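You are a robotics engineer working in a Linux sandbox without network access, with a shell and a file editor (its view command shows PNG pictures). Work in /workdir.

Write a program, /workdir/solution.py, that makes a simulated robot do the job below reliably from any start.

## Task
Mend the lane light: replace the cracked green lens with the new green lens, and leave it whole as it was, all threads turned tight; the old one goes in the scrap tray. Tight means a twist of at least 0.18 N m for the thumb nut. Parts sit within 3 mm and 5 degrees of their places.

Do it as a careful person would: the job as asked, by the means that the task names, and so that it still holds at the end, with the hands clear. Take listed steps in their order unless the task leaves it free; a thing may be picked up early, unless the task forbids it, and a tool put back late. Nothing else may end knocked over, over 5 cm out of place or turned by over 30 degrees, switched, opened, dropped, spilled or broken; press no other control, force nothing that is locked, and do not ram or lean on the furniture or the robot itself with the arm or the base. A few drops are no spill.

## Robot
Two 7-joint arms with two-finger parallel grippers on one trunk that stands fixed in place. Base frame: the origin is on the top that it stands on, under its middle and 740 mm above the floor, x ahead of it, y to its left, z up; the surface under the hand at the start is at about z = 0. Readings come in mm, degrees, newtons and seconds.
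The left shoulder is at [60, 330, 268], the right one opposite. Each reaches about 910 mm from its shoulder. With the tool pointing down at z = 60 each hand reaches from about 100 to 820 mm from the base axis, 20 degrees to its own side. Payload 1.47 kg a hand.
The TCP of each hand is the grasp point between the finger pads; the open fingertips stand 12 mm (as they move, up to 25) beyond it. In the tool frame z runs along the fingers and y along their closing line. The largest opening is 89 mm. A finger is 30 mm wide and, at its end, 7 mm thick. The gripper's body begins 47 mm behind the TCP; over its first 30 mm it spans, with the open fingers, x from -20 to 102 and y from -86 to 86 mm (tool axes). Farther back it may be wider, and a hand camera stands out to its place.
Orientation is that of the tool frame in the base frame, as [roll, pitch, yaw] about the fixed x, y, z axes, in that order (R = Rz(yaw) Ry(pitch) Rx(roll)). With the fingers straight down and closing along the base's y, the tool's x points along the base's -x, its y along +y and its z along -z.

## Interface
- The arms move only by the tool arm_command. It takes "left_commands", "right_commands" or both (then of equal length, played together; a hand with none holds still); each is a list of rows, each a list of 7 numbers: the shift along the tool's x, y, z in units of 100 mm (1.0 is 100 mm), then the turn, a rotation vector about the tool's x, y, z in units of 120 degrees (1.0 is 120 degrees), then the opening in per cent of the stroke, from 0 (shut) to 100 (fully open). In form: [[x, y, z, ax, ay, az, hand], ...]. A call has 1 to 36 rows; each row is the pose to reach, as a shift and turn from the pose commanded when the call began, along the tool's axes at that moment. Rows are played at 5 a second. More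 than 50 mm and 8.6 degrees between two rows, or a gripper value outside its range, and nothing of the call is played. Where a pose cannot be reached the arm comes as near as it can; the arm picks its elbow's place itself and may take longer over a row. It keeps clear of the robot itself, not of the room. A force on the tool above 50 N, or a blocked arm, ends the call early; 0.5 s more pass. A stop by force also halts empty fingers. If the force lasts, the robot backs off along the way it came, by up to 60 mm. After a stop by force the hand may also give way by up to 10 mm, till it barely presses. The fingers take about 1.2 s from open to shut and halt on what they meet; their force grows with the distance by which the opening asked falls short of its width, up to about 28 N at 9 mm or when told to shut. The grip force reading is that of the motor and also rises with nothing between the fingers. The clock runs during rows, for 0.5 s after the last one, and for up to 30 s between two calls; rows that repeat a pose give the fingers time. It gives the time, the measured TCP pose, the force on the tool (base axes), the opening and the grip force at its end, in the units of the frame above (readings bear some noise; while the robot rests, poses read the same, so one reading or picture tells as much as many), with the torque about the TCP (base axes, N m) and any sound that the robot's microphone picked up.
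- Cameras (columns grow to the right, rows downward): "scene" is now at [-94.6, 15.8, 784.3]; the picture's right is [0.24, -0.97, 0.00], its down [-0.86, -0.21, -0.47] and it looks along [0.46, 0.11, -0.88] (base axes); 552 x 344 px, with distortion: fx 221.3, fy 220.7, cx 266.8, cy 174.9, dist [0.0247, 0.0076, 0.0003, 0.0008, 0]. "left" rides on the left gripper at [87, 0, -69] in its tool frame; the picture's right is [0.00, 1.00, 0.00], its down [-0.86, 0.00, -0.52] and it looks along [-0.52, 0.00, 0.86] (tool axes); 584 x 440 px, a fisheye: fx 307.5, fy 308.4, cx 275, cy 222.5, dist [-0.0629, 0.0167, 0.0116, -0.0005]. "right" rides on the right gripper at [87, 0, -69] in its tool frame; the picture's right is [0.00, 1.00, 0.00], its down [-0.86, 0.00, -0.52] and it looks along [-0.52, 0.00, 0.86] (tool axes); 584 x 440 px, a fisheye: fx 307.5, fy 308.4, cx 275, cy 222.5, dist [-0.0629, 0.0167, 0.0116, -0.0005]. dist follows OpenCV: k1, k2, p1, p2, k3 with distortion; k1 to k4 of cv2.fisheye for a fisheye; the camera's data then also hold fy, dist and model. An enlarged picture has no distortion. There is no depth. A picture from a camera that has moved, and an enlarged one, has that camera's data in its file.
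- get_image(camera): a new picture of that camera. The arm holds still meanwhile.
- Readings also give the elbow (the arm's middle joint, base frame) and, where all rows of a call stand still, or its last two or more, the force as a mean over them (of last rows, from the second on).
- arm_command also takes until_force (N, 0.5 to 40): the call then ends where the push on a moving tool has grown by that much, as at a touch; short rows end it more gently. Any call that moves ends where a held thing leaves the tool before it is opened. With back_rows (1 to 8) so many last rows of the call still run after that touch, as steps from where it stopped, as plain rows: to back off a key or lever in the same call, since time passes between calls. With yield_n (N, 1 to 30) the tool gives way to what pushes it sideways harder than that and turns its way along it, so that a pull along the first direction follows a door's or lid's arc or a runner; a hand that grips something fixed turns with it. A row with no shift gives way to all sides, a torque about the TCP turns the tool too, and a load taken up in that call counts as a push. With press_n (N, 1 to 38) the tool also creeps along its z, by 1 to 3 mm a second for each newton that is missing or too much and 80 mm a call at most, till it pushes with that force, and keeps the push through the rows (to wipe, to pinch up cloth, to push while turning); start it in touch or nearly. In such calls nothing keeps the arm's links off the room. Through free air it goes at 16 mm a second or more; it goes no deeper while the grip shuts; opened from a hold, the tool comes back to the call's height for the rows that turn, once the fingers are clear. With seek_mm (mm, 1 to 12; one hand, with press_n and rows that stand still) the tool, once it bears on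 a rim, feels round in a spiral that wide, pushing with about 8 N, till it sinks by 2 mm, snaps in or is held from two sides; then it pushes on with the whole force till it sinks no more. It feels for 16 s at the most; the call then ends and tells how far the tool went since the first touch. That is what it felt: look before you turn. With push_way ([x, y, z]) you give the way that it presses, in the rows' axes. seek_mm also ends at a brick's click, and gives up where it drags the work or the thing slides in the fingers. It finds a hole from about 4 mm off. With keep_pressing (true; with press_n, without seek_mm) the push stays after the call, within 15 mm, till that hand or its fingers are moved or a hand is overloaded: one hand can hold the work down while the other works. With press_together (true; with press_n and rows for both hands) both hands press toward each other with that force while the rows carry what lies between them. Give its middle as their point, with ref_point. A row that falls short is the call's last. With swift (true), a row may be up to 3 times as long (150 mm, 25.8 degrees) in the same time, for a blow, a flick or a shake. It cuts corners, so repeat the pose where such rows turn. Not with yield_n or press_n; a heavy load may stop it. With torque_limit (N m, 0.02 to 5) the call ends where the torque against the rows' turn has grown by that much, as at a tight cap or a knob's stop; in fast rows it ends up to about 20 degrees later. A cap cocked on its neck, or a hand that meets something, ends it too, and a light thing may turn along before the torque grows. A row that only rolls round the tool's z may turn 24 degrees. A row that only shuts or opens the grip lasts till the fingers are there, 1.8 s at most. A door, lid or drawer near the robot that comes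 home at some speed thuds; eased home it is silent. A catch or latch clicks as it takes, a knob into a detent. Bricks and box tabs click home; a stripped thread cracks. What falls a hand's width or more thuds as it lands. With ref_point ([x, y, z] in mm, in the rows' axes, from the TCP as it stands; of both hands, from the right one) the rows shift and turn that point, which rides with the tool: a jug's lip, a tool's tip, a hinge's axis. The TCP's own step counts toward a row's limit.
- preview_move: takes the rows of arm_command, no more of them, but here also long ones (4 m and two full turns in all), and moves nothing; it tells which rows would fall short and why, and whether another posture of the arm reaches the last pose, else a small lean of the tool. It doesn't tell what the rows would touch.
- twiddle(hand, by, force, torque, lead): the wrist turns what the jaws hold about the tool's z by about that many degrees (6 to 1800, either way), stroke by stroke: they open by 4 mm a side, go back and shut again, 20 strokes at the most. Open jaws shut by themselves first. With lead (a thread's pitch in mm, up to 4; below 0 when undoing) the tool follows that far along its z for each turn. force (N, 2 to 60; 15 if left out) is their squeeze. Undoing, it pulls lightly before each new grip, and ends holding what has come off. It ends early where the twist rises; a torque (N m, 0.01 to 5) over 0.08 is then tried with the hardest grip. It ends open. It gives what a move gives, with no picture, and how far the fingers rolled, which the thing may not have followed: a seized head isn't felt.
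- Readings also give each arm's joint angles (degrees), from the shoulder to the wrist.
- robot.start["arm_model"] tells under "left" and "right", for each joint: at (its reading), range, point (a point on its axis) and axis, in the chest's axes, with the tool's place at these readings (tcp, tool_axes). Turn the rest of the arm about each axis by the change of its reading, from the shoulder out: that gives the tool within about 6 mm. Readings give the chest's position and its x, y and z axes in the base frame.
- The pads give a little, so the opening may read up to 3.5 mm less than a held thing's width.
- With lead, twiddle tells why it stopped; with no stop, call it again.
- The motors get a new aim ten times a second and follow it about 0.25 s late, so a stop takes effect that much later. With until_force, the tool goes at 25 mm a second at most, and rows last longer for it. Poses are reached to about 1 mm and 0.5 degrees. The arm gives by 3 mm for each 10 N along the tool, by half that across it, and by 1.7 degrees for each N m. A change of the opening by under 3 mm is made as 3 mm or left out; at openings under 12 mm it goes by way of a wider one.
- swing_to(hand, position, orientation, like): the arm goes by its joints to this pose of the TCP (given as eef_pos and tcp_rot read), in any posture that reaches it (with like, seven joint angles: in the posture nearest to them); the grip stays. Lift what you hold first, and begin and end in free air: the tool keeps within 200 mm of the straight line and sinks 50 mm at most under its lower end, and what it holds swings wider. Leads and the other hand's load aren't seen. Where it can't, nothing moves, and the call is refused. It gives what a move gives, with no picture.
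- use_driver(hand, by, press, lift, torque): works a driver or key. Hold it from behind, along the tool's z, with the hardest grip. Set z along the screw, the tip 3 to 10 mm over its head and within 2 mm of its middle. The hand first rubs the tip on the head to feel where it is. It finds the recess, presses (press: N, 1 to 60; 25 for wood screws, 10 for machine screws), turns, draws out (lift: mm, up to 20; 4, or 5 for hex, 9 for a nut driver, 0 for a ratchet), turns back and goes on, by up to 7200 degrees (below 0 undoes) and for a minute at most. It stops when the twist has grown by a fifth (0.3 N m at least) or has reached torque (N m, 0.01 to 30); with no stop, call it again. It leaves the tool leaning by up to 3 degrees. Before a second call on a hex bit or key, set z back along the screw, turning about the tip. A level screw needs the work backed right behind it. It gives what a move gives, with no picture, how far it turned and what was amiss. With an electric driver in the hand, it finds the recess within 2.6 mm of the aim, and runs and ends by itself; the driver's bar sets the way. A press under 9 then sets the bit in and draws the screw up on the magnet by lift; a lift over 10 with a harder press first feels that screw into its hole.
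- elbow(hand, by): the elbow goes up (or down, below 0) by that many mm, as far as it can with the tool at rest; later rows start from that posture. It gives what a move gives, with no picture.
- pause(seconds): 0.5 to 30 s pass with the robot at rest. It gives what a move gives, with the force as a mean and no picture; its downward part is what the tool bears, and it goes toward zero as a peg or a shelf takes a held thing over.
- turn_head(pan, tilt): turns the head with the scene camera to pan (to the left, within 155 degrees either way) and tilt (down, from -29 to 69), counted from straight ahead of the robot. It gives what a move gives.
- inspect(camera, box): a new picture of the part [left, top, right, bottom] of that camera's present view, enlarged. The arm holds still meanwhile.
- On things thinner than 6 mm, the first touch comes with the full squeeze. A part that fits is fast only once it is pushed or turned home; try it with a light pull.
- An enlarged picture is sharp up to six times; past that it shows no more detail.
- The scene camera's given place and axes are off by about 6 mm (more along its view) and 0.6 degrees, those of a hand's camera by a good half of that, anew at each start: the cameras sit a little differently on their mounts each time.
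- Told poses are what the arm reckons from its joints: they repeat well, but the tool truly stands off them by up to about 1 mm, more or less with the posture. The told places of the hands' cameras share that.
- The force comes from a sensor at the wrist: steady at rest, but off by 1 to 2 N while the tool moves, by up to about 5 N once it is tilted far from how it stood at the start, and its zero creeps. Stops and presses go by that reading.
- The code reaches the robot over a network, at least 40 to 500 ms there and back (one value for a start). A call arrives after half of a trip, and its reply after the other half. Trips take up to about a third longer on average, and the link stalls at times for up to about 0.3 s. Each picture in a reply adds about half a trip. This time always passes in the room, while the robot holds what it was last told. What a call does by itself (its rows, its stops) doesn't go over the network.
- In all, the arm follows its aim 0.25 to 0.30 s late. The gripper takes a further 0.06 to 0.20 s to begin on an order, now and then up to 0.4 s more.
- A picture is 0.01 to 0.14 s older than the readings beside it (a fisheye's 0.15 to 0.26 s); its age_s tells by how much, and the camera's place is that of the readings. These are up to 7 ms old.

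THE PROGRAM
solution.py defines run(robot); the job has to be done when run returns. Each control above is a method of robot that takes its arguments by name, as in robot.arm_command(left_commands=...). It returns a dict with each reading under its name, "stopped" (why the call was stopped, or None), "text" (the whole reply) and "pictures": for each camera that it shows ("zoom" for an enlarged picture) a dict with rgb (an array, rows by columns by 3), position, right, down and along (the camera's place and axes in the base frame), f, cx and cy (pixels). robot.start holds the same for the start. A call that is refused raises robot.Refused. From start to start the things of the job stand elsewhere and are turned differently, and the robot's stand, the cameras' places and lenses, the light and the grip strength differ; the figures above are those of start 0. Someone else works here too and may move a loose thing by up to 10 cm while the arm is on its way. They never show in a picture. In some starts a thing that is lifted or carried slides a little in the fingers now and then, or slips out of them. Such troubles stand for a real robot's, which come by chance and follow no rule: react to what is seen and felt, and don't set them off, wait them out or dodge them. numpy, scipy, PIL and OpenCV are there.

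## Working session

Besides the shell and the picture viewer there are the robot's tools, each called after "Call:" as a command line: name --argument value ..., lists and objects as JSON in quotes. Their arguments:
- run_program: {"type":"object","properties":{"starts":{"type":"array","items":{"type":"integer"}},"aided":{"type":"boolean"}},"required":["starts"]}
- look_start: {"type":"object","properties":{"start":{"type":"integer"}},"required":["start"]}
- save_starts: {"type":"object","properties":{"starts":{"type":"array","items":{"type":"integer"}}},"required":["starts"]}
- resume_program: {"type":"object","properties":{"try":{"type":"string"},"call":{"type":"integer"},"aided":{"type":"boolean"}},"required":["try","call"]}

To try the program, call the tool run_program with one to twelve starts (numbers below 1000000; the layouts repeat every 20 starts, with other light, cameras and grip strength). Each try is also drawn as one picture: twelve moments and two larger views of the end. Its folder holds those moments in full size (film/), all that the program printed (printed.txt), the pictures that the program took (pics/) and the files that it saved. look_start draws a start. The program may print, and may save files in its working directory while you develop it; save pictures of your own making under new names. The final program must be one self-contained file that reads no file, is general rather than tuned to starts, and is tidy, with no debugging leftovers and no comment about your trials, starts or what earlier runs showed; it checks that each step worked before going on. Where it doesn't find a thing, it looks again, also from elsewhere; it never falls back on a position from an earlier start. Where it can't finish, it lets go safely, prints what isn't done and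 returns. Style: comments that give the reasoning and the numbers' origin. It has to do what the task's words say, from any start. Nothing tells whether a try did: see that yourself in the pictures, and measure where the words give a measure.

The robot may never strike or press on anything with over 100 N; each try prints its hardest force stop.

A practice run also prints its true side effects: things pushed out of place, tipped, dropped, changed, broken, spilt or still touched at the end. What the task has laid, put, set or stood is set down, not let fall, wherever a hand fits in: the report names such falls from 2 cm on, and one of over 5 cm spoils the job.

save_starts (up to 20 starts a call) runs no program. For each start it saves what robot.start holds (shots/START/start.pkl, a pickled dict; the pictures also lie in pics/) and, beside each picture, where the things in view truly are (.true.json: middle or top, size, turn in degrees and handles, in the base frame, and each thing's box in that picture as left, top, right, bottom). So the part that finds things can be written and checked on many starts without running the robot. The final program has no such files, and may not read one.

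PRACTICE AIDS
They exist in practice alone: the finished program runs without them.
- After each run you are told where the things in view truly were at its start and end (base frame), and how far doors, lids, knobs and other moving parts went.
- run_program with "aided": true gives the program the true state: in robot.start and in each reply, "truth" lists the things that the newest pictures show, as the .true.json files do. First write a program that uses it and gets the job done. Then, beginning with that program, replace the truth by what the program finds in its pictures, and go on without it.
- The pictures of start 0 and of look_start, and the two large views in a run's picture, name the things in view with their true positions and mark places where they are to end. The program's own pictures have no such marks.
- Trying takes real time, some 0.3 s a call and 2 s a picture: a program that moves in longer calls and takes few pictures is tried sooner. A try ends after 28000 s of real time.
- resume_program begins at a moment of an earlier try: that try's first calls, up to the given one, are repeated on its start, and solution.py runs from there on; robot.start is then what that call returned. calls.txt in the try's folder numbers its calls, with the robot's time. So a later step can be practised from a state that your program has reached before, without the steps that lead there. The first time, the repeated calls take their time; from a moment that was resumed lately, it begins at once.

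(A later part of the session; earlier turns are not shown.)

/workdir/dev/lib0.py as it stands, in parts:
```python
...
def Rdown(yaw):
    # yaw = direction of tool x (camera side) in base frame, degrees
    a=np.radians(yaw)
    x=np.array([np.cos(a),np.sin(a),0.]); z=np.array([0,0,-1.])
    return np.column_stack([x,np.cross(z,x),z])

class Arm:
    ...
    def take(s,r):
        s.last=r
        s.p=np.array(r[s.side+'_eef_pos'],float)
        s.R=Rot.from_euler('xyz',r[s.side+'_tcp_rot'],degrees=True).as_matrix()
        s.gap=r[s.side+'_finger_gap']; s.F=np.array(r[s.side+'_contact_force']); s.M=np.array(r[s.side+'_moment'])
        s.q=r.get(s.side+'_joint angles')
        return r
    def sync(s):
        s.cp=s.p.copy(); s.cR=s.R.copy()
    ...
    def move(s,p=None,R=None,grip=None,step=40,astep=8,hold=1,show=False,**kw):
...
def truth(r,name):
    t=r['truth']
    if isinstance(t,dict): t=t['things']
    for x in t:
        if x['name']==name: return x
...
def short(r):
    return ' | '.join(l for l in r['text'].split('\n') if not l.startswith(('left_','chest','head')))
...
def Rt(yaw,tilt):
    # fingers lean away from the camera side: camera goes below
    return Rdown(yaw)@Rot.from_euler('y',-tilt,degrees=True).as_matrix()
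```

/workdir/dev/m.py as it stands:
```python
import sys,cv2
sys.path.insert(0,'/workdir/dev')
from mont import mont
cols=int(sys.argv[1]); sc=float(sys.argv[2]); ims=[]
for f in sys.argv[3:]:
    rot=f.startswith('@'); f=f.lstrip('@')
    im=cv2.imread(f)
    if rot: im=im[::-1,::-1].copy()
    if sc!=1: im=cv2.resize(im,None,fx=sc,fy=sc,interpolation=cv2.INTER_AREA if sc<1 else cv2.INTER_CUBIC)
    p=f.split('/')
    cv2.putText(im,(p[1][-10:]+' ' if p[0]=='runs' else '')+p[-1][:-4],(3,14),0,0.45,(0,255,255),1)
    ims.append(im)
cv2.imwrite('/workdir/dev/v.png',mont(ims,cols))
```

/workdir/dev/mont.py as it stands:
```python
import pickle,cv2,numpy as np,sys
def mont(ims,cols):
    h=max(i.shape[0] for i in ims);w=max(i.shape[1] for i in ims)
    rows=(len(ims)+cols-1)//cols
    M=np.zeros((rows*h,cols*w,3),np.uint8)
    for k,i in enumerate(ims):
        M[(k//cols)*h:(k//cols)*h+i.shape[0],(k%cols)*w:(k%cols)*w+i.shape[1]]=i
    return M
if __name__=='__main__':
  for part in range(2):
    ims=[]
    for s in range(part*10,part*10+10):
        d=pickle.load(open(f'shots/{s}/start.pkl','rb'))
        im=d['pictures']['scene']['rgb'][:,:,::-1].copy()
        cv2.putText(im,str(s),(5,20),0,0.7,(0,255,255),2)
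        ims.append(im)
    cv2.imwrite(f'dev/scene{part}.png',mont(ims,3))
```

```bash
cd /workdir; R=runs/006_start0; cat $R/printed.txt | grep -v "_z \[" | grep -v "^left_\|^chest\|^head\|^right_" | sed 's/(.green lens/(G/;s/(.red lens/(R/;s/(.number drum/(D/;s/(.thumb nut/(N/;s/(.cracked green lens/(C/;s/\.0,/,/g' | cut -c1-235; python3 dev/m.py 4 0.8 @$R/d0_z.png @$R/d1_z.png @$R/d2_z.png @$R/d3_z.png @$R/d5_z.png @$R/d6_z.png @$R/d7_z.png @$R/e2_z.png
```

```text
t: 299.6 | right_eef_pos: [310.2, 29.2, 300.2] | right_tcp_rot: [180, 0, 180.0] | right_contact_force: [0.4, 0.4, -0.5] | right_moment: [-0.07, 0.07, 0.0] | right_finger_gap: 68.8 | right_grip_force: 0.1 | right_joint angles: [54.8, -8
right t 301.4 p [ 329.6 -150.5  299.9] err [-0.4 -0.5 -0.1] rot [179.8, 40, -180.0] F [0.4 0.5 0.1] M [-0.04  0.03 -0.03] gap 56.0 0.1 q [47.6, -55.4, 2.4, 159.6, -34.9, 52.8, -114.8]  
right t 303.6 p [ 290.1 -220.   300.3] err [0.1 0.  0.3] rot [-180, -0.1, 149.8] F [0.7 0.6 0.1] M [-0.09  0.11  0.  ] gap 56.0 0.0 q [44.4, -46.5, -12.8, 141.8, -9.2, 84.1, -113.3]  
right t 305.6 p [ 289.9 -220.4   69.8] err [-0.1 -0.4 -0.2] rot [-179.9, -0.1, 149.8] F [-0.1  0.4  0.3] M [-0.05 -0.02  0.  ] gap 56.0 0.0 q [42.6, -26.8, -21.4, 170.6, -16.3, 35.8, -113.1]  
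right t 309.8 p [ 289.2 -220.5   22. ] err [-0.8 -0.5 12. ] rot [-180, -0.1, 149.8] F [-0.3  0.4  1.5] M [-0.06  0.01  0.01] gap 56.0 0.0 q [44.8, -12.7, -23.9, 172.1, -14.8, 20.2, -114.5] STOP stopped in row 18 (right hand): the force
right t 312.0 p [ 290.2 -219.3  300.5] err [0.2 0.7 0.5] rot [-180, 0, 149.8] F [0.2 0.3 0.9] M [-0.04  0.03  0.  ] gap 56.0 0.0 q [44.5, -46.5, -12.8, 141.8, -9.3, 84, -113.3]  
right t 314.7 p [499.1  71.4 299.7] err [-0.9  1.4 -0.3] rot [-180, 0.2, 150.4] F [0.2 0.2 0.4] M [-0.02  0.02  0.  ] gap 56.0 0.0 q [49.1, 24.6, -9.1, 72.9, 3.7, 82.7, -110.1]  
right t 319.5 p [ 240.9 -101.1  299.5] err [-0.1 -0.1 -0.5] rot [180, 0.1, 90.1] F [0.1 0.6 0.7] M [-0.09  0.01  0.  ] gap 80.0 0.0 q [42.6, -37.4, 6.8, 137.6, 4.1, 79.7, -42.8]  
right t 321.9 p [238.  -96.2 245.9] err [ 0.4  0.7 -0. ] rot [180, 41.8, 130.0] F [0.  0.5 0. ] M [-0.05 -0.02 -0.02] gap 80.0 0.0 q [48.5, -20, 27.2, 136.9, -25.4, 86, -50.1]  
t: 321.9
right joints allow a turn about the tool's z of: [280, -130.0]
right t 328.4 p [237.8 -97.2 105.9] err [ 0.2 -0.3 -0. ] rot [179.9, 41.7, 129.9] F [0.1 0.3 0. ] M [-0.03 -0.01 -0.02] gap 80.0 0.1 q [46.2, -2.9, 29.8, 146.2, -34.2, 67.6, -32.0]  
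d0 [(G', [241, -101, 21.0], -176, 0), (R', [430, 150, 21.0], -90, 0), (D', [309, 172, 15.0], -90, 0), (N', [201, -10, 9.0], -91, 0), (C', [340, 333, 31.0], -176, 90)]
right t 333.8 p [237.7 -96.9  21.7] err [ 0.1 -0.  10.8] rot [180, 41.7, 130.0] F [-0.1  0.8  1.9] M [-0.03  0.09 -0.07] gap 80.0 0.7 q [46.3, 14.2, 27.6, 145.2, -47.1, 60.6, -17.2] STOP stopped in row 23 (right hand): the force on the
right t 334.8 p [237.4 -96.8  30.6] err [-0.2  0.1 -0.3] rot [-179.7, 42.2, 130.1] F [-0.2  0.4  0.4] M [-0.01 -0.02  0.  ] gap 80.0 0.0 q [46.3, 12.8, 28.1, 145.2, -45.6, 61.8, -18.6]  
d1 [(G', [241, -101, 21.0], -176, 0), (R', [430, 150, 21.0], -90, 0), (D', [309, 172, 15.0], -90, 0), (N', [201, -10, 9.0], -91, 0), (C', [340, 333, 31.0], -176, 90)]
right t 337.1 p [237.4 -96.9  30.8] err [-0.2 -0.  -0.1] rot [-179.9, 42.2, 130.0] F [0.2 0.4 0.3] M [-0.01  0.01 -0.03] gap 55.6 27.2 q [46.3, 12.7, 28.2, 145.2, -45.6, 61.9, -18.5]  
right t 338.9 p [236.8 -96.1 230.9] err [-0.8  0.8 -0. ] rot [-179.9, 42.2, 130.0] F [ 0.3  0.4 -0.3] M [-0.04  0.01 -0.04] gap 55.6 26.5 q [46.9, -18.7, 29.3, 138.2, -25.4, 84.2, -48.5]  
right t 340.5 p [303.8  32.9 230.2] err [-1.2  1.1 -0.7] rot [-179.7, 42.3, 160.2] F [ 0.2  0.3 -0.3] M [-0.02  0.01 -0.03] gap 55.6 27.0 q [45.6, -4.6, 29.3, 128.2, -43.9, 67.6, -63.6]  
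d2 [(G', [309, 31, 221.0], -146, 0), (R', [430, 150, 21.0], -90, 0), (D', [309, 172, 15.0], -90, 0), (N', [201, -10, 9.0], -91, 0), (C', [340, 333, 31.0], -176, 90)]
right t 341.7 p [307.6  32.7 220.3] err [-1.4  0.9 -0.6] rot [-179.7, 42.3, 160.2] F [0.1 0.4 0.1] M [-0.02  0.03 -0.03] gap 55.6 26.7 q [45.2, -3.5, 29.1, 128.7, -45.1, 66.5, -62.5]  
right t 344.0 p [307.   33.  196.6] err [-2.   1.2 50.7] rot [-179.7, 42.3, 160.1] F [-0.3  0.5  0.2] M [-0.04  0.04 -0.04] gap 55.6 27.2 q [45.1, -1, 29.3, 130.1, -47.3, 64.7, -59.2] STOP stopped in row 9 (right hand): the force on th
t: 344.0
right joints allow a turn about the tool's z of: [230, -110.0]
stopped in row 9 (right hand): the force on the tool changed by as much as was asked; the commanded pose now lies on the row's line, as far along as the tool got
t: 345.0 | right_eef_pos: [307.3, 33.1, 196.8] | right_tcp_rot: [-179.5, 42.2, 160.3] | right_contact_force: [-1.8, -0.8, 0.8] | right_mean force: [-1.5, -0.35, 0.66] | right_moment: [-0.07, 0.09, -0.05] | right_finger_gap: 55.6 | righ
d3 [(G', [313, 31, 188.0], -146, 0), (R', [430, 150, 21.0], -90, 0), (D', [309, 172, 15.0], -90, 0), (N', [201, -10, 9.0], -91, 0), (C', [340, 333, 31.0], -176, 90)]
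right t 346.3 p [306.5  31.6 196.5] err [ 1.5 -0.2  0.6] rot [-179.7, 42.3, 160.2] F [ 0.3  0.5 -0.2] M [-0.04  0.01 -0.04] gap 55.6 27.2 q [45.1, -1.3, 29.3, 130.4, -47.2, 64.6, -59.1]  
right t 347.4 p [305.9  31.8 194.8] err [  0.9  -0.  118.9] rot [-179.7, 42.3, 160.1] F [-0.6  0.3  0.5] M [-0.05  0.01 -0.04] gap 55.6 27.1 q [45.1, -1.1, 29.4, 130.4, -47.3, 64.5, -58.9] STOP stopped in row 3 (right hand): the force 
right t 349.4 p [305.9  31.8 194.8] err [0. 0. 0.] rot [-179.7, 42.3, 160.2] F [-0.3  0.5  0.7] M [-0.02  0.01 -0.03] gap 79.6 0.1 q [45.1, -1.1, 29.4, 130.4, -47.3, 64.5, -58.9]  
d4 [(G', [310, 30, 77.0], -142, 0), (R', [430, 150, 21.0], -90, 0), (D', [309, 172, 15.0], -90, 0), (N', [201, -10, 9.0], -91, 0), (C', [340, 333, 31.0], -176, 90)]
right t 350.8 p [305.   31.1 246.4] err [ 0.  -0.7  0.5] rot [-179.7, 42.3, 160.1] F [ 0.1  0.5 -0.1] M [-0.05 -0.03 -0.05] gap 79.6 0.2 q [45.2, -6.2, 29.3, 127.2, -42.5, 68.8, -66.0]  
right t 353.0 p [430.3 149.5 239.9] err [ 0.3 -0.5 -0.1] rot [-179.7, 0.1, -179.9] F [0.1 0.9 0.3] M [-0.14  0.01  0.  ] gap 79.6 0.0 q [35.2, 28.8, 23.6, 78.5, -11.8, 75.3, -120.9]  
right t 355.8 p [430.9 148.9  42. ] err [ 0.9 -1.1 -0.5] rot [-179.6, 0.2, 180.0] F [-0.2  0.3  0.4] M [-0.05 -0.03  0.  ] gap 79.6 0.1 q [35.4, 41.1, 20.8, 92.8, -18.3, 49.6, -116.5]  
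right t 357.8 p [430.8 148.9  42.3] err [ 0.8 -1.1 -0.2] rot [-179.7, 0.2, -180.0] F [0.  0.3 0.8] M [-0.07  0.01  0.  ] gap 56.0 27.3 q [35.4, 41.1, 20.8, 92.9, -18.3, 49.6, -116.5]  
right t 359.8 p [430.1 150.  245.9] err [0.1 0.  0.9] rot [-179.7, 0.2, -179.9] F [0.4 0.9 0.2] M [-0.12  0.05  0.  ] gap 56.0 27.0 q [33.8, 29.1, 25.8, 77.5, -12.9, 76.4, -120.2]  
right t 361.6 p [310.3  29.6 245. ] err [ 0.3 -0.4  0. ] rot [-179.6, 0.2, -180.0] F [0.1 0.7 0.2] M [-0.11  0.01  0.  ] gap 56.0 26.8 q [25.9, -7.3, 28.1, 121.1, 3.4, 65.5, -127.5]  
right t 368.0 p [311.2  30.6 140.2] err [ 1.2  0.6 10.2] rot [-179.7, 0.3, -180.0] F [0.4 0.3 0.6] M [-0.01  0.02  0.  ] gap 56.0 27.3 q [26.4, 1.3, 29, 131.1, -1.4, 47.9, -123.7] STOP stopped in row 29 (right hand): the force on the t
right t 369.8 p [310.2  28.9 139.9] err [-1.  -1.7 -0.3] rot [-179.7, 0.3, -180.0] F [0.2 0.2 0.3] M [-0.03  0.03  0.  ] gap 80.0 0.1 q [26.4, 1, 29, 131.5, -1.2, 47.8, -123.9]  
right t 371.4 p [308.8  29.5 239.9] err [-1.2 -0.5 -0.1] rot [-179.7, 0.3, -180.0] F [-0.2  0.5  0.1] M [-0.06 -0.04  0.  ] gap 80.0 0.1 q [26.3, -7.4, 28, 122.1, 3.4, 64.6, -127.4]  
right t 373.0 p [307.9 171.3 238.7] err [-1.1 -0.7 -1.3] rot [-179.6, 0.2, -179.9] F [0.2 0.3 0.1] M [-0.03  0.02  0.  ] gap 80.0 0.0 q [36, 19.8, 33.1, 93.1, -11.7, 70.8, -108.6]  
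right t 376.0 p [308.1 170.4  26.9] err [-0.9 -1.6 -1.1] rot [-179.7, 0.3, 180.0] F [-0.1  0.3  0.1] M [-0.04 -0.01  0.  ] gap 80.0 0.1 q [39.4, 36.4, 26.9, 106.1, -23.6, 43.3, -100.7]  
right t 378.6 p [308.2 170.3  26.9] err [-0.8 -1.7 -1.1] rot [-179.7, 0.3, 180.0] F [-0.1  0.2  0.3] M [-0.03 -0.01  0.  ] gap 0.0 21.4 q [39.4, 36.4, 26.9, 106.1, -23.6, 43.2, -100.7]  
right t 380.6 p [307.7 171.3 239.7] err [-1.3 -0.7 -0.3] rot [-179.7, 0.3, -179.9] F [0.3 0.3 0.2] M [-0.04  0.04 -0.01] gap 0.0 21.2 q [34.4, 20.1, 35, 93.1, -12.4, 70.9, -108.1]  
right t 382.2 p [308.6  29.1 239.6] err [-1.4 -0.9 -0.4] rot [-179.7, 0.3, 180.0] F [0.2 0.4 0.4] M [-0.05  0.03  0.  ] gap 0.0 21.2 q [22.4, -7.7, 31.7, 122.1, 4, 64.6, -127.9]  
right t 384.9 p [309.1  29.6 207.7] err [-0.9 -0.4 47.7] rot [-179.6, 0.2, -179.9] F [0.  0.1 1.4] M [-0.06 -0.03  0.  ] gap 0.0 21.5 q [22.6, -5.5, 32.1, 125.5, 2.9, 59.3, -127.0] STOP stopped in row 10 (right hand): the force on the 
right t 387.5 p [309.   29.4 207.6] err [-0.1 -0.2 -0.1] rot [-179.6, 0.2, 180.0] F [-0.2  0.4  0.6] M [-0.06 -0.03  0.  ] gap 80.4 0.1 q [22.6, -5.5, 32, 125.6, 2.9, 59.3, -127.0]  
right t 388.5 p [310.   29.1 240.1] err [ 0.  -0.9  0.1] rot [-179.6, 0.3, 180.0] F [-0.1  0.5  0.1] M [-0.07 -0.01  0.  ] gap 80.4 0.1 q [22.6, -7.5, 31.4, 121.9, 3.8, 64.7, -127.9]  
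right t 389.9 p [200.7 -10.7 239.3] err [-0.3 -0.7 -0.7] rot [-179.6, 0.3, 180.0] F [0.2 0.4 0.2] M [-0.06  0.03  0.  ] gap 53.2 0.1 q [30.6, -28.2, 31.2, 137.7, 14.8, 67.8, -127.0]  
right t 392.9 p [200.9 -11.2  26.5] err [-0.1 -1.2 -0.5] rot [-179.6, 0.2, -179.9] F [0.  0.4 0.3] M [-0.06  0.    0.  ] gap 53.2 0.0 q [25.8, 4, 39.3, 153.7, -7.2, 23.7, -108.4]  
right t 395.1 p [201.3 -11.2  26.5] err [ 0.3 -1.2 -0.5] rot [-179.6, 0.3, -179.9] F [0.3 0.7 0.5] M [-0.1   0.04  0.  ] gap 32.0 27.7 q [25.8, 4, 39.3, 153.7, -7.3, 23.7, -108.4]  
d5 [(G', [310, 30, 77.0], -142, 0), (R', [310, 30, 119.0], -90, 0), (D', [384, 127, 15.0], -89, 0), (N', [202, -11, 9.0], -91, 0), (C', [340, 333, 31.0], -176, 90)]
right t 397.3 p [200.7 -10.2 239.6] err [-0.3 -0.2 -0.4] rot [-179.6, 0.2, -179.9] F [ 0.1  0.8 -0.1] M [-0.11  0.01  0.  ] gap 32.0 28.1 q [29.1, -28.6, 32.5, 137.6, 15.6, 68.1, -127.8]  
right t 398.7 p [310.1  29.9 239.5] err [ 0.1 -0.1 -0.5] rot [-179.6, 0.3, -179.9] F [0.1 0.6 0.3] M [-0.09  0.01  0.  ] gap 32.0 27.9 q [21.9, -7.3, 32.1, 121.8, 3.8, 64.6, -127.9]  
right t 400.1 p [309.7  29.4 217.7] err [-0.3 -0.6 -0.3] rot [-179.6, 0.3, -179.9] F [0.  0.6 0.3] M [-0.09  0.    0.01] gap 32.0 27.6 q [22.1, -6.2, 32.3, 124.4, 3.3, 61, -127.4]  
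d6 [(G', [310, 30, 77.0], -142, 0), (R', [310, 30, 119.0], -90, 0), (D', [384, 127, 15.0], -89, 0), (N', [310, 29, 200.0], -92, 0), (C', [340, 333, 31.0], -176, 90)]
right t 402.9 p [309.6  29.9 202.3] err [-0.4 -0.1  7.3] rot [-179.6, 0.2, -179.9] F [0.1 0.6 1. ] M [-0.05  0.02  0.02] gap 32.0 27.5 q [22.2, -5, 32.5, 126, 2.6, 58.4, -126.9] STOP stopped in row 10 (right hand): the force on the too
d7 [(G', [310, 30, 77.0], -142, 0), (R', [310, 30, 119.0], -90, 0), (D', [384, 127, 15.0], -89, 0), (N', [310, 30, 184.0], -92, 0), (C', [340, 333, 31.0], -176, 90)]
t: 469.9 | right_eef_pos: [310.1, 30.3, 198.6] | right_tcp_rot: [179.2, -0.6, -100.0] | right_contact_force: [0, 0.1, 0.1] | right_mean force: [0.19, 0.29, 0.11] | right_moment: [-0.02, 0.01, -0.01] | right_finger_gap: 47.6 | right_gri
e0 [(G', [310, 30, 77.0], -142, 0), (R', [310, 30, 119.0], -90, 0), (D', [384, 127, 15.0], -89, 0), (N', [310, 30, 181.0], 168, 0), (C', [340, 333, 31.0], -176, 90)]
t: 534.0 | right_eef_pos: [308.9, 29.8, 195.1] | right_tcp_rot: [179.9, -0.2, -101.1] | right_contact_force: [0.1, 0.1, 0.7] | right_mean force: [0.07, 0.16, 0.45] | right_moment: [-0.01, 0.02, 0.0] | right_finger_gap: 47.6 | right_gri
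e1 [(G', [310, 30, 77.0], -142, 0), (R', [310, 30, 119.0], -90, 0), (D', [384, 127, 15.0], -89, 0), (N', [310, 30, 179.0], -12, 0), (C', [340, 333, 31.0], -176, 90)]
t: 559.0 | right_eef_pos: [309.4, 30, 194.8] | right_tcp_rot: [180, 0.4, -30.3] | right_contact_force: [0.4, 0.4, 0.1] | right_mean force: [0.26, 0.56, 0.22] | right_moment: [-0.05, 0.06, 0.0] | right_finger_gap: 47.6 | right_grip_forc
e2 [(G', [310, 30, 77.0], -142, 0), (R', [310, 30, 119.0], -90, 0), (D', [384, 127, 15.0], -89, 0), (N', [310, 30, 178.0], -93, 0), (C', [340, 333, 31.0], -176, 90)]
```

View /workdir/dev/v.png

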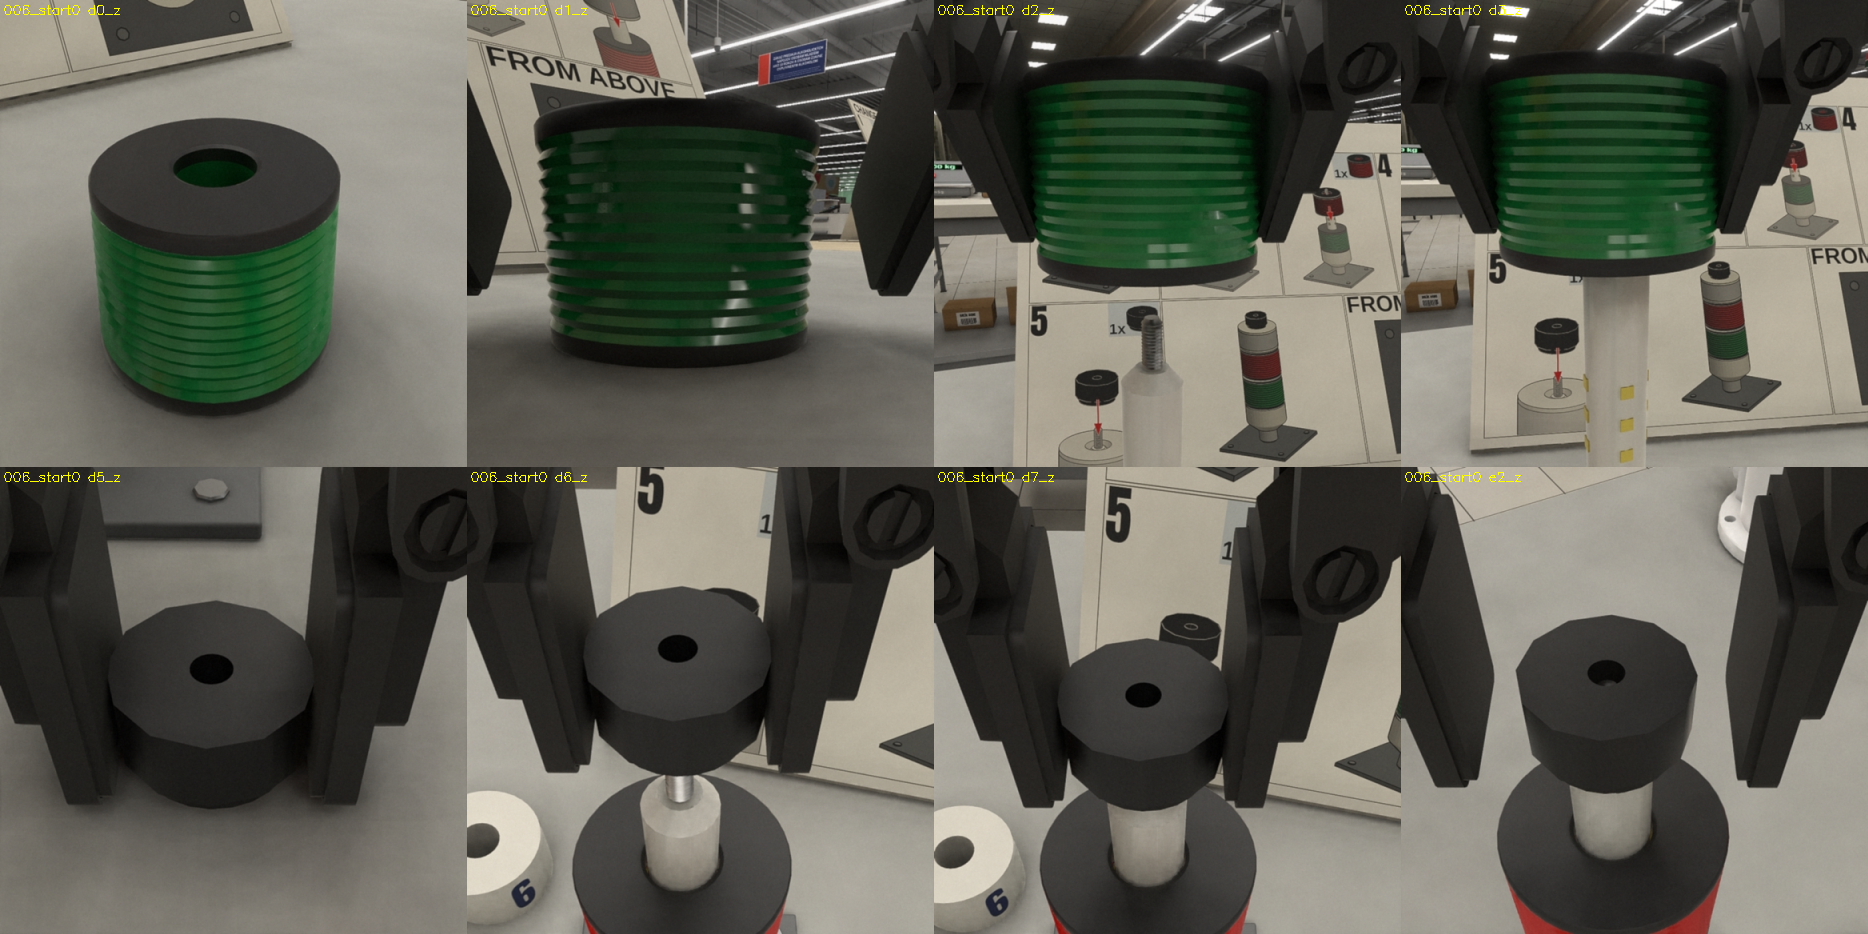

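```bash
cd /workdir; grep -n "340\.\|400\.\|559" runs/006_start0/calls.txt; cat > dev/e6.py <<'E'
def tr(r,n):
    t=truth(r,n); print('     truth',t and (t['centre'],t['yaw'],t['tilt']))
def run(robot):
    r=robot.pause(seconds=0.5); robot.start.update(r)
    a=Arm(robot,'right'); a.grip=0
    x,y=310,30
    R=Rt(160,42); off=-8*R[:,2]
    def home():
        p=np.array([x,y,225])+off
        a.move([a.p[0],a.p[1],p[2]],step=10)
        a.take(robot.swing_to(hand='right',position=list(p),orientation=list(Rot.from_matrix(R).as_euler('xyz',degrees=True)),like=a.q)); a.cp=p; a.cR=R
    def t(): 
        r=robot.inspect(camera='right',box=[200,250,350,400]); tr(r,'green lens')
    down=[float(v) for v in R.T@[0,0,-1]]
    for d in ([0,0],[2,0],[0,2.5],[-3.5,0]):
        print('=== push',d); home(); a.move(np.array([x+d[0],y+d[1],200])+off,step=5); t()
        a.move(np.array([x+d[0],y+d[1],170])+off,step=3,until_force=20,hold=3); t()
        a.move(np.array([x+d[0],y+d[1],120])+off,step=3,until_force=20,hold=3); t()
    for d in ([3.5,0],[0,-3.5]):
        print('=== yield',d); home(); a.move(np.array([x+d[0],y+d[1],200])+off,step=5); t()
        a.move(np.array([x+d[0],y+d[1],170])+off,step=2,until_force=20,yield_n=2.5,hold=0); t()
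        a.move(a.p+[0,0,-50],step=3,until_force=20,hold=3); t()
    for d in ([3.5,0],[0,-4]):
        print('=== seek',d); home(); a.move(np.array([x+d[0],y+d[1],194])+off,step=5); t()
        r=a.move(hold=3,press_n=8,seek_mm=5,push_way=down); print(r['text'].split('\n')[-2:]); t()
    home()
E
cat dev/lib0.py dev/e6.py > solution.py
```

```text
117:117 340.5 s arm_command
118:118 340.5 s get_image
119:119 340.6 s inspect
154:154 400.1 s arm_command
155:155 400.2 s get_image
156:156 400.3 s inspect
166:166 559.0 s twiddle
167:167 559.1 s get_image
168:168 559.2 s inspect
```

Call:
resume_program --try "006_start0" --call 117 --aided true

```text
start 0: the program ran to its end; ended at 457 s after 63 calls; force stops 0; side effects: signal green is still touched; signal cracked was dropped, not set down; picture: runs/007_start0/film.png
truly, at the start (base frame, mm): green lens middle [241.0, -101.0, 21.0], turned -176.0 degrees; red lens middle [310.0, 30.0, 119.0], turned -90.0 degrees; number drum middle [310.0, 30.0, 155.0], turned -90.0 degrees; thumb nut middle [310.0, 30.0, 178.0], turned -90.0 degrees; cracked green lens middle [310.0, 30.0, 77.0], turned -90.0 degrees; scrap tray top [310.0, 340.0, 4.0], turned -90.0 degrees; leaflet middle [513.0, -147.0, 133.0], turned -103.0 degrees
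truly, at the end (base frame, mm): green lens middle [310.0, 30.0, 222.0], turned -146.0 degrees; red lens middle [430.0, 150.0, 21.0], turned -90.0 degrees; number drum middle [309.0, 172.0, 15.0], turned -90.0 degrees; thumb nut middle [201.0, -10.0, 9.0], turned -91.0 degrees; cracked green lens middle [340.0, 333.0, 31.0], turned -176.0 degrees; scrap tray top [310.0, 340.0, 4.0], turned -90.0 degrees; leaflet middle [513.0, -147.0, 133.0], turned -103.0 degrees; scrap tray middle [310.0, 340.0, 18.0], turned -90.0 degrees
.   -0.08] gap 55.6 27.1 q [43.0, -5.3, 31.1, 128.7, -43.3, 66.7, -64.4]  
right t 410.2 p [304.9  28.  206. ] err [-0.1 -0.3  0.1] rot [-179.8, 41.9, 160.1] F [-0.2  0.4 -0.2] M [-0.03 -0.02 -0.01] gap 55.6 27.1 q [42.8, -3.5, 31.3, 130.8, -45.3, 64.6, -61.1]  
     truth ([310.0, 26.0, 197.0], -146.0, 0)
right t 413.9 p [304.8  31.  176.3] err [-0.2  2.7  0.4] rot [-179.8, 41.9, 160.1] F [ 0.3  1.3 -0.1] M [-0.04  0.01 -0.04] gap 55.6 26.8 q [42.8, 0.7, 31.6, 131.6, -48.9, 62.8, -56.4]  
     truth ([310.0, 29.0, 167.0], -146.0, 0)
right t 418.6 p [305.2  31.3 126. ] err [ 0.4  0.3 -0.3] rot [-179.8, 41.9, 160.1] F [-0.3  1.1 -0.3] M [-0.07 -0.03 -0.05] gap 55.6 27.2 q [43.1, 7.7, 31.1, 132.7, -55.6, 60.3, -48.3]  
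     truth ([310.0, 29.0, 117.0], -146.0, 0)
=== seek [3.5, 0]
right t 421.7 p [305.4  30.8 231.2] err [ 0.2 -0.5  0.3] rot [-179.8, 41.9, 160.0] F [-0.3  0.9 -0.1] M [-0.07 -0.03 -0.06] gap 55.6 27.1 q [42.6, -5.3, 31.6, 128.5, -43.2, 66.9, -64.5]  
right t 424.8 p [309.   31.6 199.5] err [ 0.5 -0.2 -0.4] rot [-179.8, 41.9, 160.1] F [ 0.2  1.1 -0.3] M [-0.11  0.   -0.1 ] gap 55.6 27.2 q [42.2, -1.7, 31.7, 130.2, -46.6, 64.3, -60.1]  
     truth ([314.0, 30.0, 190.0], -146.0, 0)
right t 433.7 p [305.6  31.5 119.9] err [ -2.9  -0.3 -80. ] rot [-179.9, 41.8, 160.1] F [ 0.   0.5 -0.2] M [-0.03  0.   -0.02] gap 55.6 26.7 q [42.8, 8.6, 31.3, 132.8, -56.5, 59.9, -47.3]  
['chest axes: [[1.0, 0.0, 0.0], [0.0, 1.0, 0.0], [0.0, 0.0, 1.0]]', 'head pan, tilt: [13.6, 61.9]']
     truth ([311.0, 30.0, 110.0], -146.0, 0)
=== seek [0, -4]
right t 437.0 p [304.9  31.  230.6] err [-0.7 -0.5 -0.3] rot [-179.9, 41.8, 160.0] F [-0.1  0.6  0. ] M [-0.04  0.   -0.04] gap 55.6 26.6 q [42.2, -5.4, 32.0, 128.6, -43.1, 66.7, -64.5]  
right t 440.0 p [305.1  27.5 200. ] err [ 0.1 -0.3  0.1] rot [-179.9, 41.8, 160.1] F [0.6 0.4 0.3] M [-0.02  0.11 -0.05] gap 55.6 26.6 q [41.9, -3.0, 32.1, 131.3, -45.8, 63.8, -60.4]  
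     truth ([310.0, 26.0, 191.0], -146.0, 0)
right t 452.7 p [304.7  30.9 121.4] err [ -0.3   3.1 -78.5] rot [179.9, 41.8, 160.2] F [0.4 5.8 1. ] M [-0.12  0.   -0.03] gap 55.6 26.5 q [42.3, 8.1, 31.9, 133.2, -56.4, 59.6, -47.5]  
['chest axes: [[1.0, 0.0, 0.0], [0.0, 1.0, 0.0], [0.0, 0.0, 1.0]]', 'head pan, tilt: [13.6, 61.9]']
     truth ([310.0, 29.0, 112.0], -145.0, 0)
right t 455.8 p [304.3  28.1 229. ] err [-0.4 -2.8 -1.9] rot [-179.9, 41.8, 160.0] F [ 0.   0.4 -0.2] M [-0.03 -0.02 -0.02] gap 55.6 26.4 q [41.8, -6.0, 32.2, 129.4, -42.9, 66.2, -64.6]
```

```bash
cd /workdir; R=runs/007_start0; cat $R/printed.txt | sed 's/ q \[[^]]*\]//' | cut -c1-330
```

```text
=== push [0, 0]
right t 342.6 p [303.9  32.7 231. ] err [ 0.  -0.1  0.1] rot [-179.7, 42.3, 160.2] F [ 0.3  0.3 -0.3] M [-0.03  0.02 -0.03] gap 55.6 27.2  
right t 345.5 p [305.2  31.5 205.8] err [ 0.2 -0.3 -0.1] rot [179.8, 42.0, 159.8] F [ 0.2  0.7 -0.1] M [-0.05  0.02 -0.05] gap 55.6 26.8  
     truth ([310.0, 30.0, 196.0], -146.0, 0)
right t 348.8 p [305.4  32.  175.9] err [ 0.4  0.2 -0. ] rot [179.7, 42.0, 159.8] F [-0.1  0.7 -0.1] M [-0.06 -0.01 -0.05] gap 55.6 27.2  
     truth ([310.0, 30.0, 167.0], -146.0, 0)
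right t 353.5 p [305.3  31.7 125.8] err [ 0.3 -0.1 -0.1] rot [179.7, 42.1, 159.8] F [0.2 0.4 0.1] M [-0.02  0.03 -0.03] gap 55.6 27.1  
     truth ([311.0, 30.0, 117.0], -146.0, 0)
=== push [2, 0]
right t 356.6 p [304.9  32.  230.9] err [-0.4  0.3 -0. ] rot [179.8, 42.1, 159.8] F [0.2 0.8 0. ] M [-0.06  0.03 -0.07] gap 55.6 26.6  
right t 359.4 p [306.5  32.  206.3] err [-0.5  0.2  0.4] rot [179.7, 42.0, 159.8] F [-0.1  0.6 -0.4] M [-0.05 -0.05 -0.04] gap 55.6 26.9  
     truth ([312.0, 30.0, 197.0], -146.0, 0)
right t 362.7 p [305.4  32.1 175.9] err [-1.6  0.3 -0. ] rot [179.9, 42.0, 159.9] F [-2.6 -1.1  1.1] M [-0.06  0.11 -0.06] gap 55.6 27.0  
     truth ([311.0, 30.0, 167.0], -146.0, 0)
right t 367.4 p [305.4  31.7 125.8] err [-1.6 -0.1 -0.1] rot [-180.0, 42.0, 160.0] F [-3.2 -0.8  0.7] M [-0.01 -0.04 -0.03] gap 55.6 26.7  
     truth ([311.0, 30.0, 117.0], -146.0, 0)
=== push [0, 2.5]
right t 370.6 p [305.   31.5 230.8] err [-0.4 -0.2 -0.1] rot [179.9, 42.0, 159.9] F [0.1 0.4 0. ] M [-0.03  0.03 -0.04] gap 55.6 26.6  
right t 373.4 p [304.8  33.9 205.9] err [-0.2 -0.4 -0. ] rot [179.9, 42.0, 159.9] F [ 0.2  0.9 -0.1] M [-0.08  0.02 -0.07] gap 55.6 27.0  
     truth ([310.0, 32.0, 197.0], -146.0, 0)
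right t 375.7 p [305.6  33.2 195.5] err [ 0.6 -1.1 19.6] rot [-179.8, 42.3, 159.8] F [-0.6 -1.5  1.4] M [-0.07 -0.05  0.  ] gap 55.6 26.8 STOP stopped in row 8 (right hand): the force on the tool changed by as much as was asked; the commanded pose now lies on the row's line, as far along as the tool got
     truth ([311.0, 32.0, 186.0], -146.0, 0)
right t 377.3 p [305.   33.6 195.7] err [ 0.  -0.7 69.8] rot [-179.6, 42.6, 160.2] F [-0.3 -1.8  1.6] M [-0.13  0.02 -0.06] gap 55.6 26.8 STOP stopped in row 5 (right hand): the force on the tool changed by as much as was asked; the commanded pose now lies on the row's line, as far along as the tool got
     truth ([310.0, 32.0, 186.0], -146.0, 0)
=== push [-3.5, 0]
right t 379.0 p [305.4  33.9 229.9] err [ 0.4  0.3 -1. ] rot [-179.8, 41.9, 160.0] F [ 0.  -0.1 -0.4] M [ 0.02 -0.03  0.02] gap 55.6 27.3  
right t 381.9 p [301.5  32.  206.1] err [0.  0.2 0.2] rot [-179.8, 41.9, 160.1] F [-0.2  0.5 -0.3] M [-0.04 -0.04 -0.03] gap 55.6 27.3  
     truth ([307.0, 30.0, 197.0], -146.0, 0)
right t 385.3 p [304.1  31.7 177. ] err [ 2.6 -0.1  1.1] rot [179.9, 42.2, 159.7] F [6.3 1.4 2. ] M [-0.04 -0.08 -0.03] gap 55.6 26.7  
     truth ([309.0, 30.0, 168.0], -146.0, 0)
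right t 390.0 p [304.2  31.7 127. ] err [ 2.7 -0.1  1.1] rot [180.0, 42.2, 159.8] F [6.  1.4 1.6] M [-0.05 -0.07  0.  ] gap 55.6 26.8  
     truth ([309.0, 30.0, 118.0], -146.0, 0)
=== yield [3.5, 0]
right t 393.1 p [303.7  31.5 230.6] err [-0.5 -0.2 -0.3] rot [-179.8, 41.9, 160.0] F [ 0.2  0.6 -0.4] M [-0.06 -0.01 -0.05] gap 55.6 27.0  
right t 395.9 p [308.1  31.8 206. ] err [-0.4 -0.   0.1] rot [-179.8, 41.9, 160.1] F [ 0.   0.6 -0.1] M [-0.04  0.01 -0.04] gap 55.6 26.7  
     truth ([313.0, 30.0, 197.0], -146.0, 0)
right t 399.6 p [305.3  31.2 176.5] err [-3.2 -0.6  0.6] rot [180.0, 41.9, 160.0] F [-0.7  3.3  0.8] M [-0.01  0.03 -0.03] gap 55.6 26.6  
     truth ([310.0, 29.0, 167.0], -146.0, 0)
right t 404.3 p [305.5  30.9 126.4] err [ 0.2 -0.3 -0.1] rot [-179.8, 42.0, 160.2] F [-1.5  3.9  1. ] M [-0.1   0.01 -0.06] gap 55.6 26.9  
     truth ([310.0, 30.0, 117.0], -146.0, 0)
=== yield [0, -3.5]
right t 407.4 p [306.1  30.3 229.9] err [ 0.6 -0.6 -1. ] rot [-179.8, 41.9, 160.1] F [ 0.1  0.9 -0.2] M [-0.09  0.   -0.08] gap 55.6 27.1  
right t 410.2 p [304.9  28.  206. ] err [-0.1 -0.3  0.1] rot [-179.8, 41.9, 160.1] F [-0.2  0.4 -0.2] M [-0.03 -0.02 -0.01] gap 55.6 27.1  
     truth ([310.0, 26.0, 197.0], -146.0, 0)
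right t 413.9 p [304.8  31.  176.3] err [-0.2  2.7  0.4] rot [-179.8, 41.9, 160.1] F [ 0.3  1.3 -0.1] M [-0.04  0.01 -0.04] gap 55.6 26.8  
     truth ([310.0, 29.0, 167.0], -146.0, 0)
right t 418.6 p [305.2  31.3 126. ] err [ 0.4  0.3 -0.3] rot [-179.8, 41.9, 160.1] F [-0.3  1.1 -0.3] M [-0.07 -0.03 -0.05] gap 55.6 27.2  
     truth ([310.0, 29.0, 117.0], -146.0, 0)
=== seek [3.5, 0]
right t 421.7 p [305.4  30.8 231.2] err [ 0.2 -0.5  0.3] rot [-179.8, 41.9, 160.0] F [-0.3  0.9 -0.1] M [-0.07 -0.03 -0.06] gap 55.6 27.1  
right t 424.8 p [309.   31.6 199.5] err [ 0.5 -0.2 -0.4] rot [-179.8, 41.9, 160.1] F [ 0.2  1.1 -0.3] M [-0.11  0.   -0.1 ] gap 55.6 27.2  
     truth ([314.0, 30.0, 190.0], -146.0, 0)
right t 433.7 p [305.6  31.5 119.9] err [ -2.9  -0.3 -80. ] rot [-179.9, 41.8, 160.1] F [ 0.   0.5 -0.2] M [-0.03  0.   -0.02] gap 55.6 26.7  
['chest axes: [[1.0, 0.0, 0.0], [0.0, 1.0, 0.0], [0.0, 0.0, 1.0]]', 'head pan, tilt: [13.6, 61.9]']
     truth ([311.0, 30.0, 110.0], -146.0, 0)
=== seek [0, -4]
right t 437.0 p [304.9  31.  230.6] err [-0.7 -0.5 -0.3] rot [-179.9, 41.8, 160.0] F [-0.1  0.6  0. ] M [-0.04  0.   -0.04] gap 55.6 26.6  
right t 440.0 p [305.1  27.5 200. ] err [ 0.1 -0.3  0.1] rot [-179.9, 41.8, 160.1] F [0.6 0.4 0.3] M [-0.02  0.11 -0.05] gap 55.6 26.6  
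     truth ([310.0, 26.0, 191.0], -146.0, 0)
right t 452.7 p [304.7  30.9 121.4] err [ -0.3   3.1 -78.5] rot [179.9, 41.8, 160.2] F [0.4 5.8 1. ] M [-0.12  0.   -0.03] gap 55.6 26.5  
['chest axes: [[1.0, 0.0, 0.0], [0.0, 1.0, 0.0], [0.0, 0.0, 1.0]]', 'head pan, tilt: [13.6, 61.9]']
     truth ([310.0, 29.0, 112.0], -145.0, 0)
right t 455.8 p [304.3  28.1 229. ] err [-0.4 -2.8 -1.9] rot [-179.9, 41.8, 160.0] F [ 0.   0.4 -0.2] M [-0.03 -0.02 -0.02] gap 55.6 26.4  
```

```bash
cd /workdir; cat > dev/e7.py <<'E'
def tr(r,n):
    t=truth(r,n); print('     truth',t and (t['centre'],t['yaw'],t['tilt']))
def extra(r):
    print('     >>',[l for l in r['text'].split('\n') if not l.startswith(('left_','chest','head','right_','t:','right joints'))])
def run(robot):
    r=robot.pause(seconds=0.5); robot.start.update(r)
    a=Arm(robot,'right'); a.grip=0
    x,y=310,30.7
    R=Rdown(180)
    def home():
        p=np.array([x,y,225.])
        a.move([a.p[0],a.p[1],p[2]],step=5,until_force=15)
        a.take(robot.swing_to(hand='right',position=list(p),orientation=list(Rot.from_matrix(R).as_euler('xyz',degrees=True)),like=a.q)); a.cp=p; a.cR=R
    def t(): 
        r=robot.inspect(camera='right',box=[200,250,350,400]); tr(r,'thumb nut')
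    for d in ([1.5,0],[0,-2],[-3,0]):
        print('=== yield',d); home(); a.move([x+d[0],y+d[1],215],step=5); t()
        a.move([x+d[0],y+d[1],197],step=1,until_force=8,yield_n=1.5,hold=0); t()
    for d in ([2,0],[0,-3],[-3,2]):
        print('=== seek',d); home(); a.move([x+d[0],y+d[1],212],step=5); t()
        r=a.move(hold=3,press_n=6,seek_mm=5); extra(r); t()
    for k in range(4):
        r=a.take(robot.twiddle(hand='right',by=1800,lead=1.0,force=20,torque=0.25)); print(short(r)); t()
        if r['stopped']: break
    a.sync(); a.move(grip=0,hold=3)
    for k in range(8):
        r=a.move(R=a.cR@Rot.from_euler('z',2,degrees=True).as_matrix(),hold=3); extra(r)
    t()
    a.move(grip=55,hold=3)
    for tq in (0.35,0.5,0.7,1.0):
        r=a.take(robot.twiddle(hand='right',by=60,lead=1.0,force=60,torque=tq)); print(tq,short(r)); t()
E
cat dev/lib0.py dev/e7.py > solution.py
```

```text
(no output)
```

Call:
resume_program --try "006_start0" --call 154 --aided true

```text
start 0: the program ran to its end; ended at 696 s after 62 calls; force stops 0; side effects: signal cracked was dropped, not set down; picture: runs/008_start0/film.png
truly, at the start (base frame, mm): green lens middle [241.0, -101.0, 21.0], turned -176.0 degrees; red lens middle [310.0, 30.0, 119.0], turned -90.0 degrees; number drum middle [310.0, 30.0, 155.0], turned -90.0 degrees; thumb nut middle [310.0, 30.0, 178.0], turned -90.0 degrees; cracked green lens middle [310.0, 30.0, 77.0], turned -90.0 degrees; scrap tray top [310.0, 340.0, 4.0], turned -90.0 degrees; leaflet middle [513.0, -147.0, 133.0], turned -103.0 degrees
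truly, at the end (base frame, mm): green lens middle [310.0, 30.0, 77.0], turned -142.0 degrees; red lens middle [310.0, 30.0, 119.0], turned -90.0 degrees; number drum middle [384.0, 127.0, 15.0], turned -89.0 degrees; thumb nut middle [310.0, 30.0, 178.0], turned -93.0 degrees; cracked green lens middle [340.0, 333.0, 31.0], turned -176.0 degrees; scrap tray top [310.0, 340.0, 4.0], turned -90.0 degrees; leaflet middle [513.0, -147.0, 133.0], turned -103.0 degrees; scrap tray middle [310.0, 340.0, 18.0], turned -90.0 degrees
.0, 57.2, 90.3]  
     >> []
right t 616.8 p [309.7  30.1 192.8] err [-0.2  0.2 -0.1] rot [179.4, 0.6, -39.3] F [ 0.4 -0.3 -0.1] M [0.03 0.07 0.24] gap 31.6 27.6 q [23.8, -3.8, 30.7, 126.6, 3.0, 57.3, 92.0]  
     >> []
right t 618.2 p [309.7  30.1 192.8] err [-0.2  0.2 -0.1] rot [179.5, 0.6, -41.1] F [0.1 0.2 0.5] M [-0.06  0.03  0.22] gap 31.6 27.8 q [23.8, -3.8, 30.7, 126.6, 3.1, 57.2, 93.8]  
     >> []
     truth ([310.0, 30.0, 178.0], -93.0, 0)
right t 620.1 p [309.7  30.1 192.8] err [-0.2  0.2 -0.1] rot [179.4, 0.6, -41.6] F [0.2 0.7 0.2] M [-0.1   0.03  0.  ] gap 49.2 0.1 q [23.7, -3.8, 30.7, 126.6, 3.1, 57.2, 94.3]  
0.35 t: 634.8 | right_eef_pos: [310.3, 29.4, 192.6] | right_tcp_rot: [179.6, 0.4, -50.8] | right_contact_force: [-0.1, 0.2, 0.6] | right_mean force: [0.06, -0.01, 0.55] | right_moment: [-0.02, -0.01, 0.01] | right_finger_gap: 46.8 | right_grip_force: 0.0 | right_joint angles: [23.4, -4.1, 31.0, 126.9, 3.1, 56.9, 103.4] | right_elbow: [71.1, -295.9, 563.2] | fingers rolled: 1.0 | strokes: 2 | stopped: the twist at the wrist rose to the torque asked for
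     truth ([310.0, 30.0, 178.0], -93.0, 0)
0.5 t: 661.2 | right_eef_pos: [309.8, 30.0, 191.8] | right_tcp_rot: [179.5, 0.6, -49.0] | right_contact_force: [-0.2, 0.6, 0.6] | right_mean force: [-0.33, 0.74, 0.59] | right_moment: [-0.09, -0.02, 0.0] | right_finger_gap: 46.0 | right_grip_force: 0.2 | right_joint angles: [23.4, -3.9, 31.1, 126.8, 3.2, 56.9, 101.7] | right_elbow: [72.1, -294.9, 563.0] | fingers rolled: 50.0 | strokes: 3 | stopped: the twist at the wrist rose to the torque asked for
     truth ([310.0, 30.0, 178.0], -92.0, 0)
0.7 t: 678.3 | right_eef_pos: [309.8, 29.9, 191.3] | right_tcp_rot: [179.7, 0.9, -47.8] | right_contact_force: [-0.1, 0.1, 0.6] | right_mean force: [0.0, 0.13, 0.49] | right_moment: [-0.01, 0.0, 0.0] | right_finger_gap: 46.8 | right_grip_force: 0.1 | right_joint angles: [23.4, -4.1, 30.9, 127.1, 3.6, 56.5, 100.1] | right_elbow: [70.9, -296.0, 563.0] | fingers rolled: 60.0 | strokes: 2
     truth ([310.0, 30.0, 178.0], -93.0, 0)
1.0 t: 695.5 | right_eef_pos: [309.5, 30.2, 191.8] | right_tcp_rot: [179.8, 0.8, -46.4] | right_contact_force: [-0.2, 0.2, 0.4] | right_mean force: [-0.22, 0.25, 0.52] | right_moment: [-0.03, -0.03, 0.0] | right_finger_gap: 46.0 | right_grip_force: 0.1 | right_joint angles: [23.5, -4.2, 30.9, 127.2, 3.6, 56.5, 98.7] | right_elbow: [71.1, -296.0, 563.9] | fingers rolled: 60.0 | strokes: 2
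     truth ([310.0, 30.0, 178.0], -93.0, 0)
```

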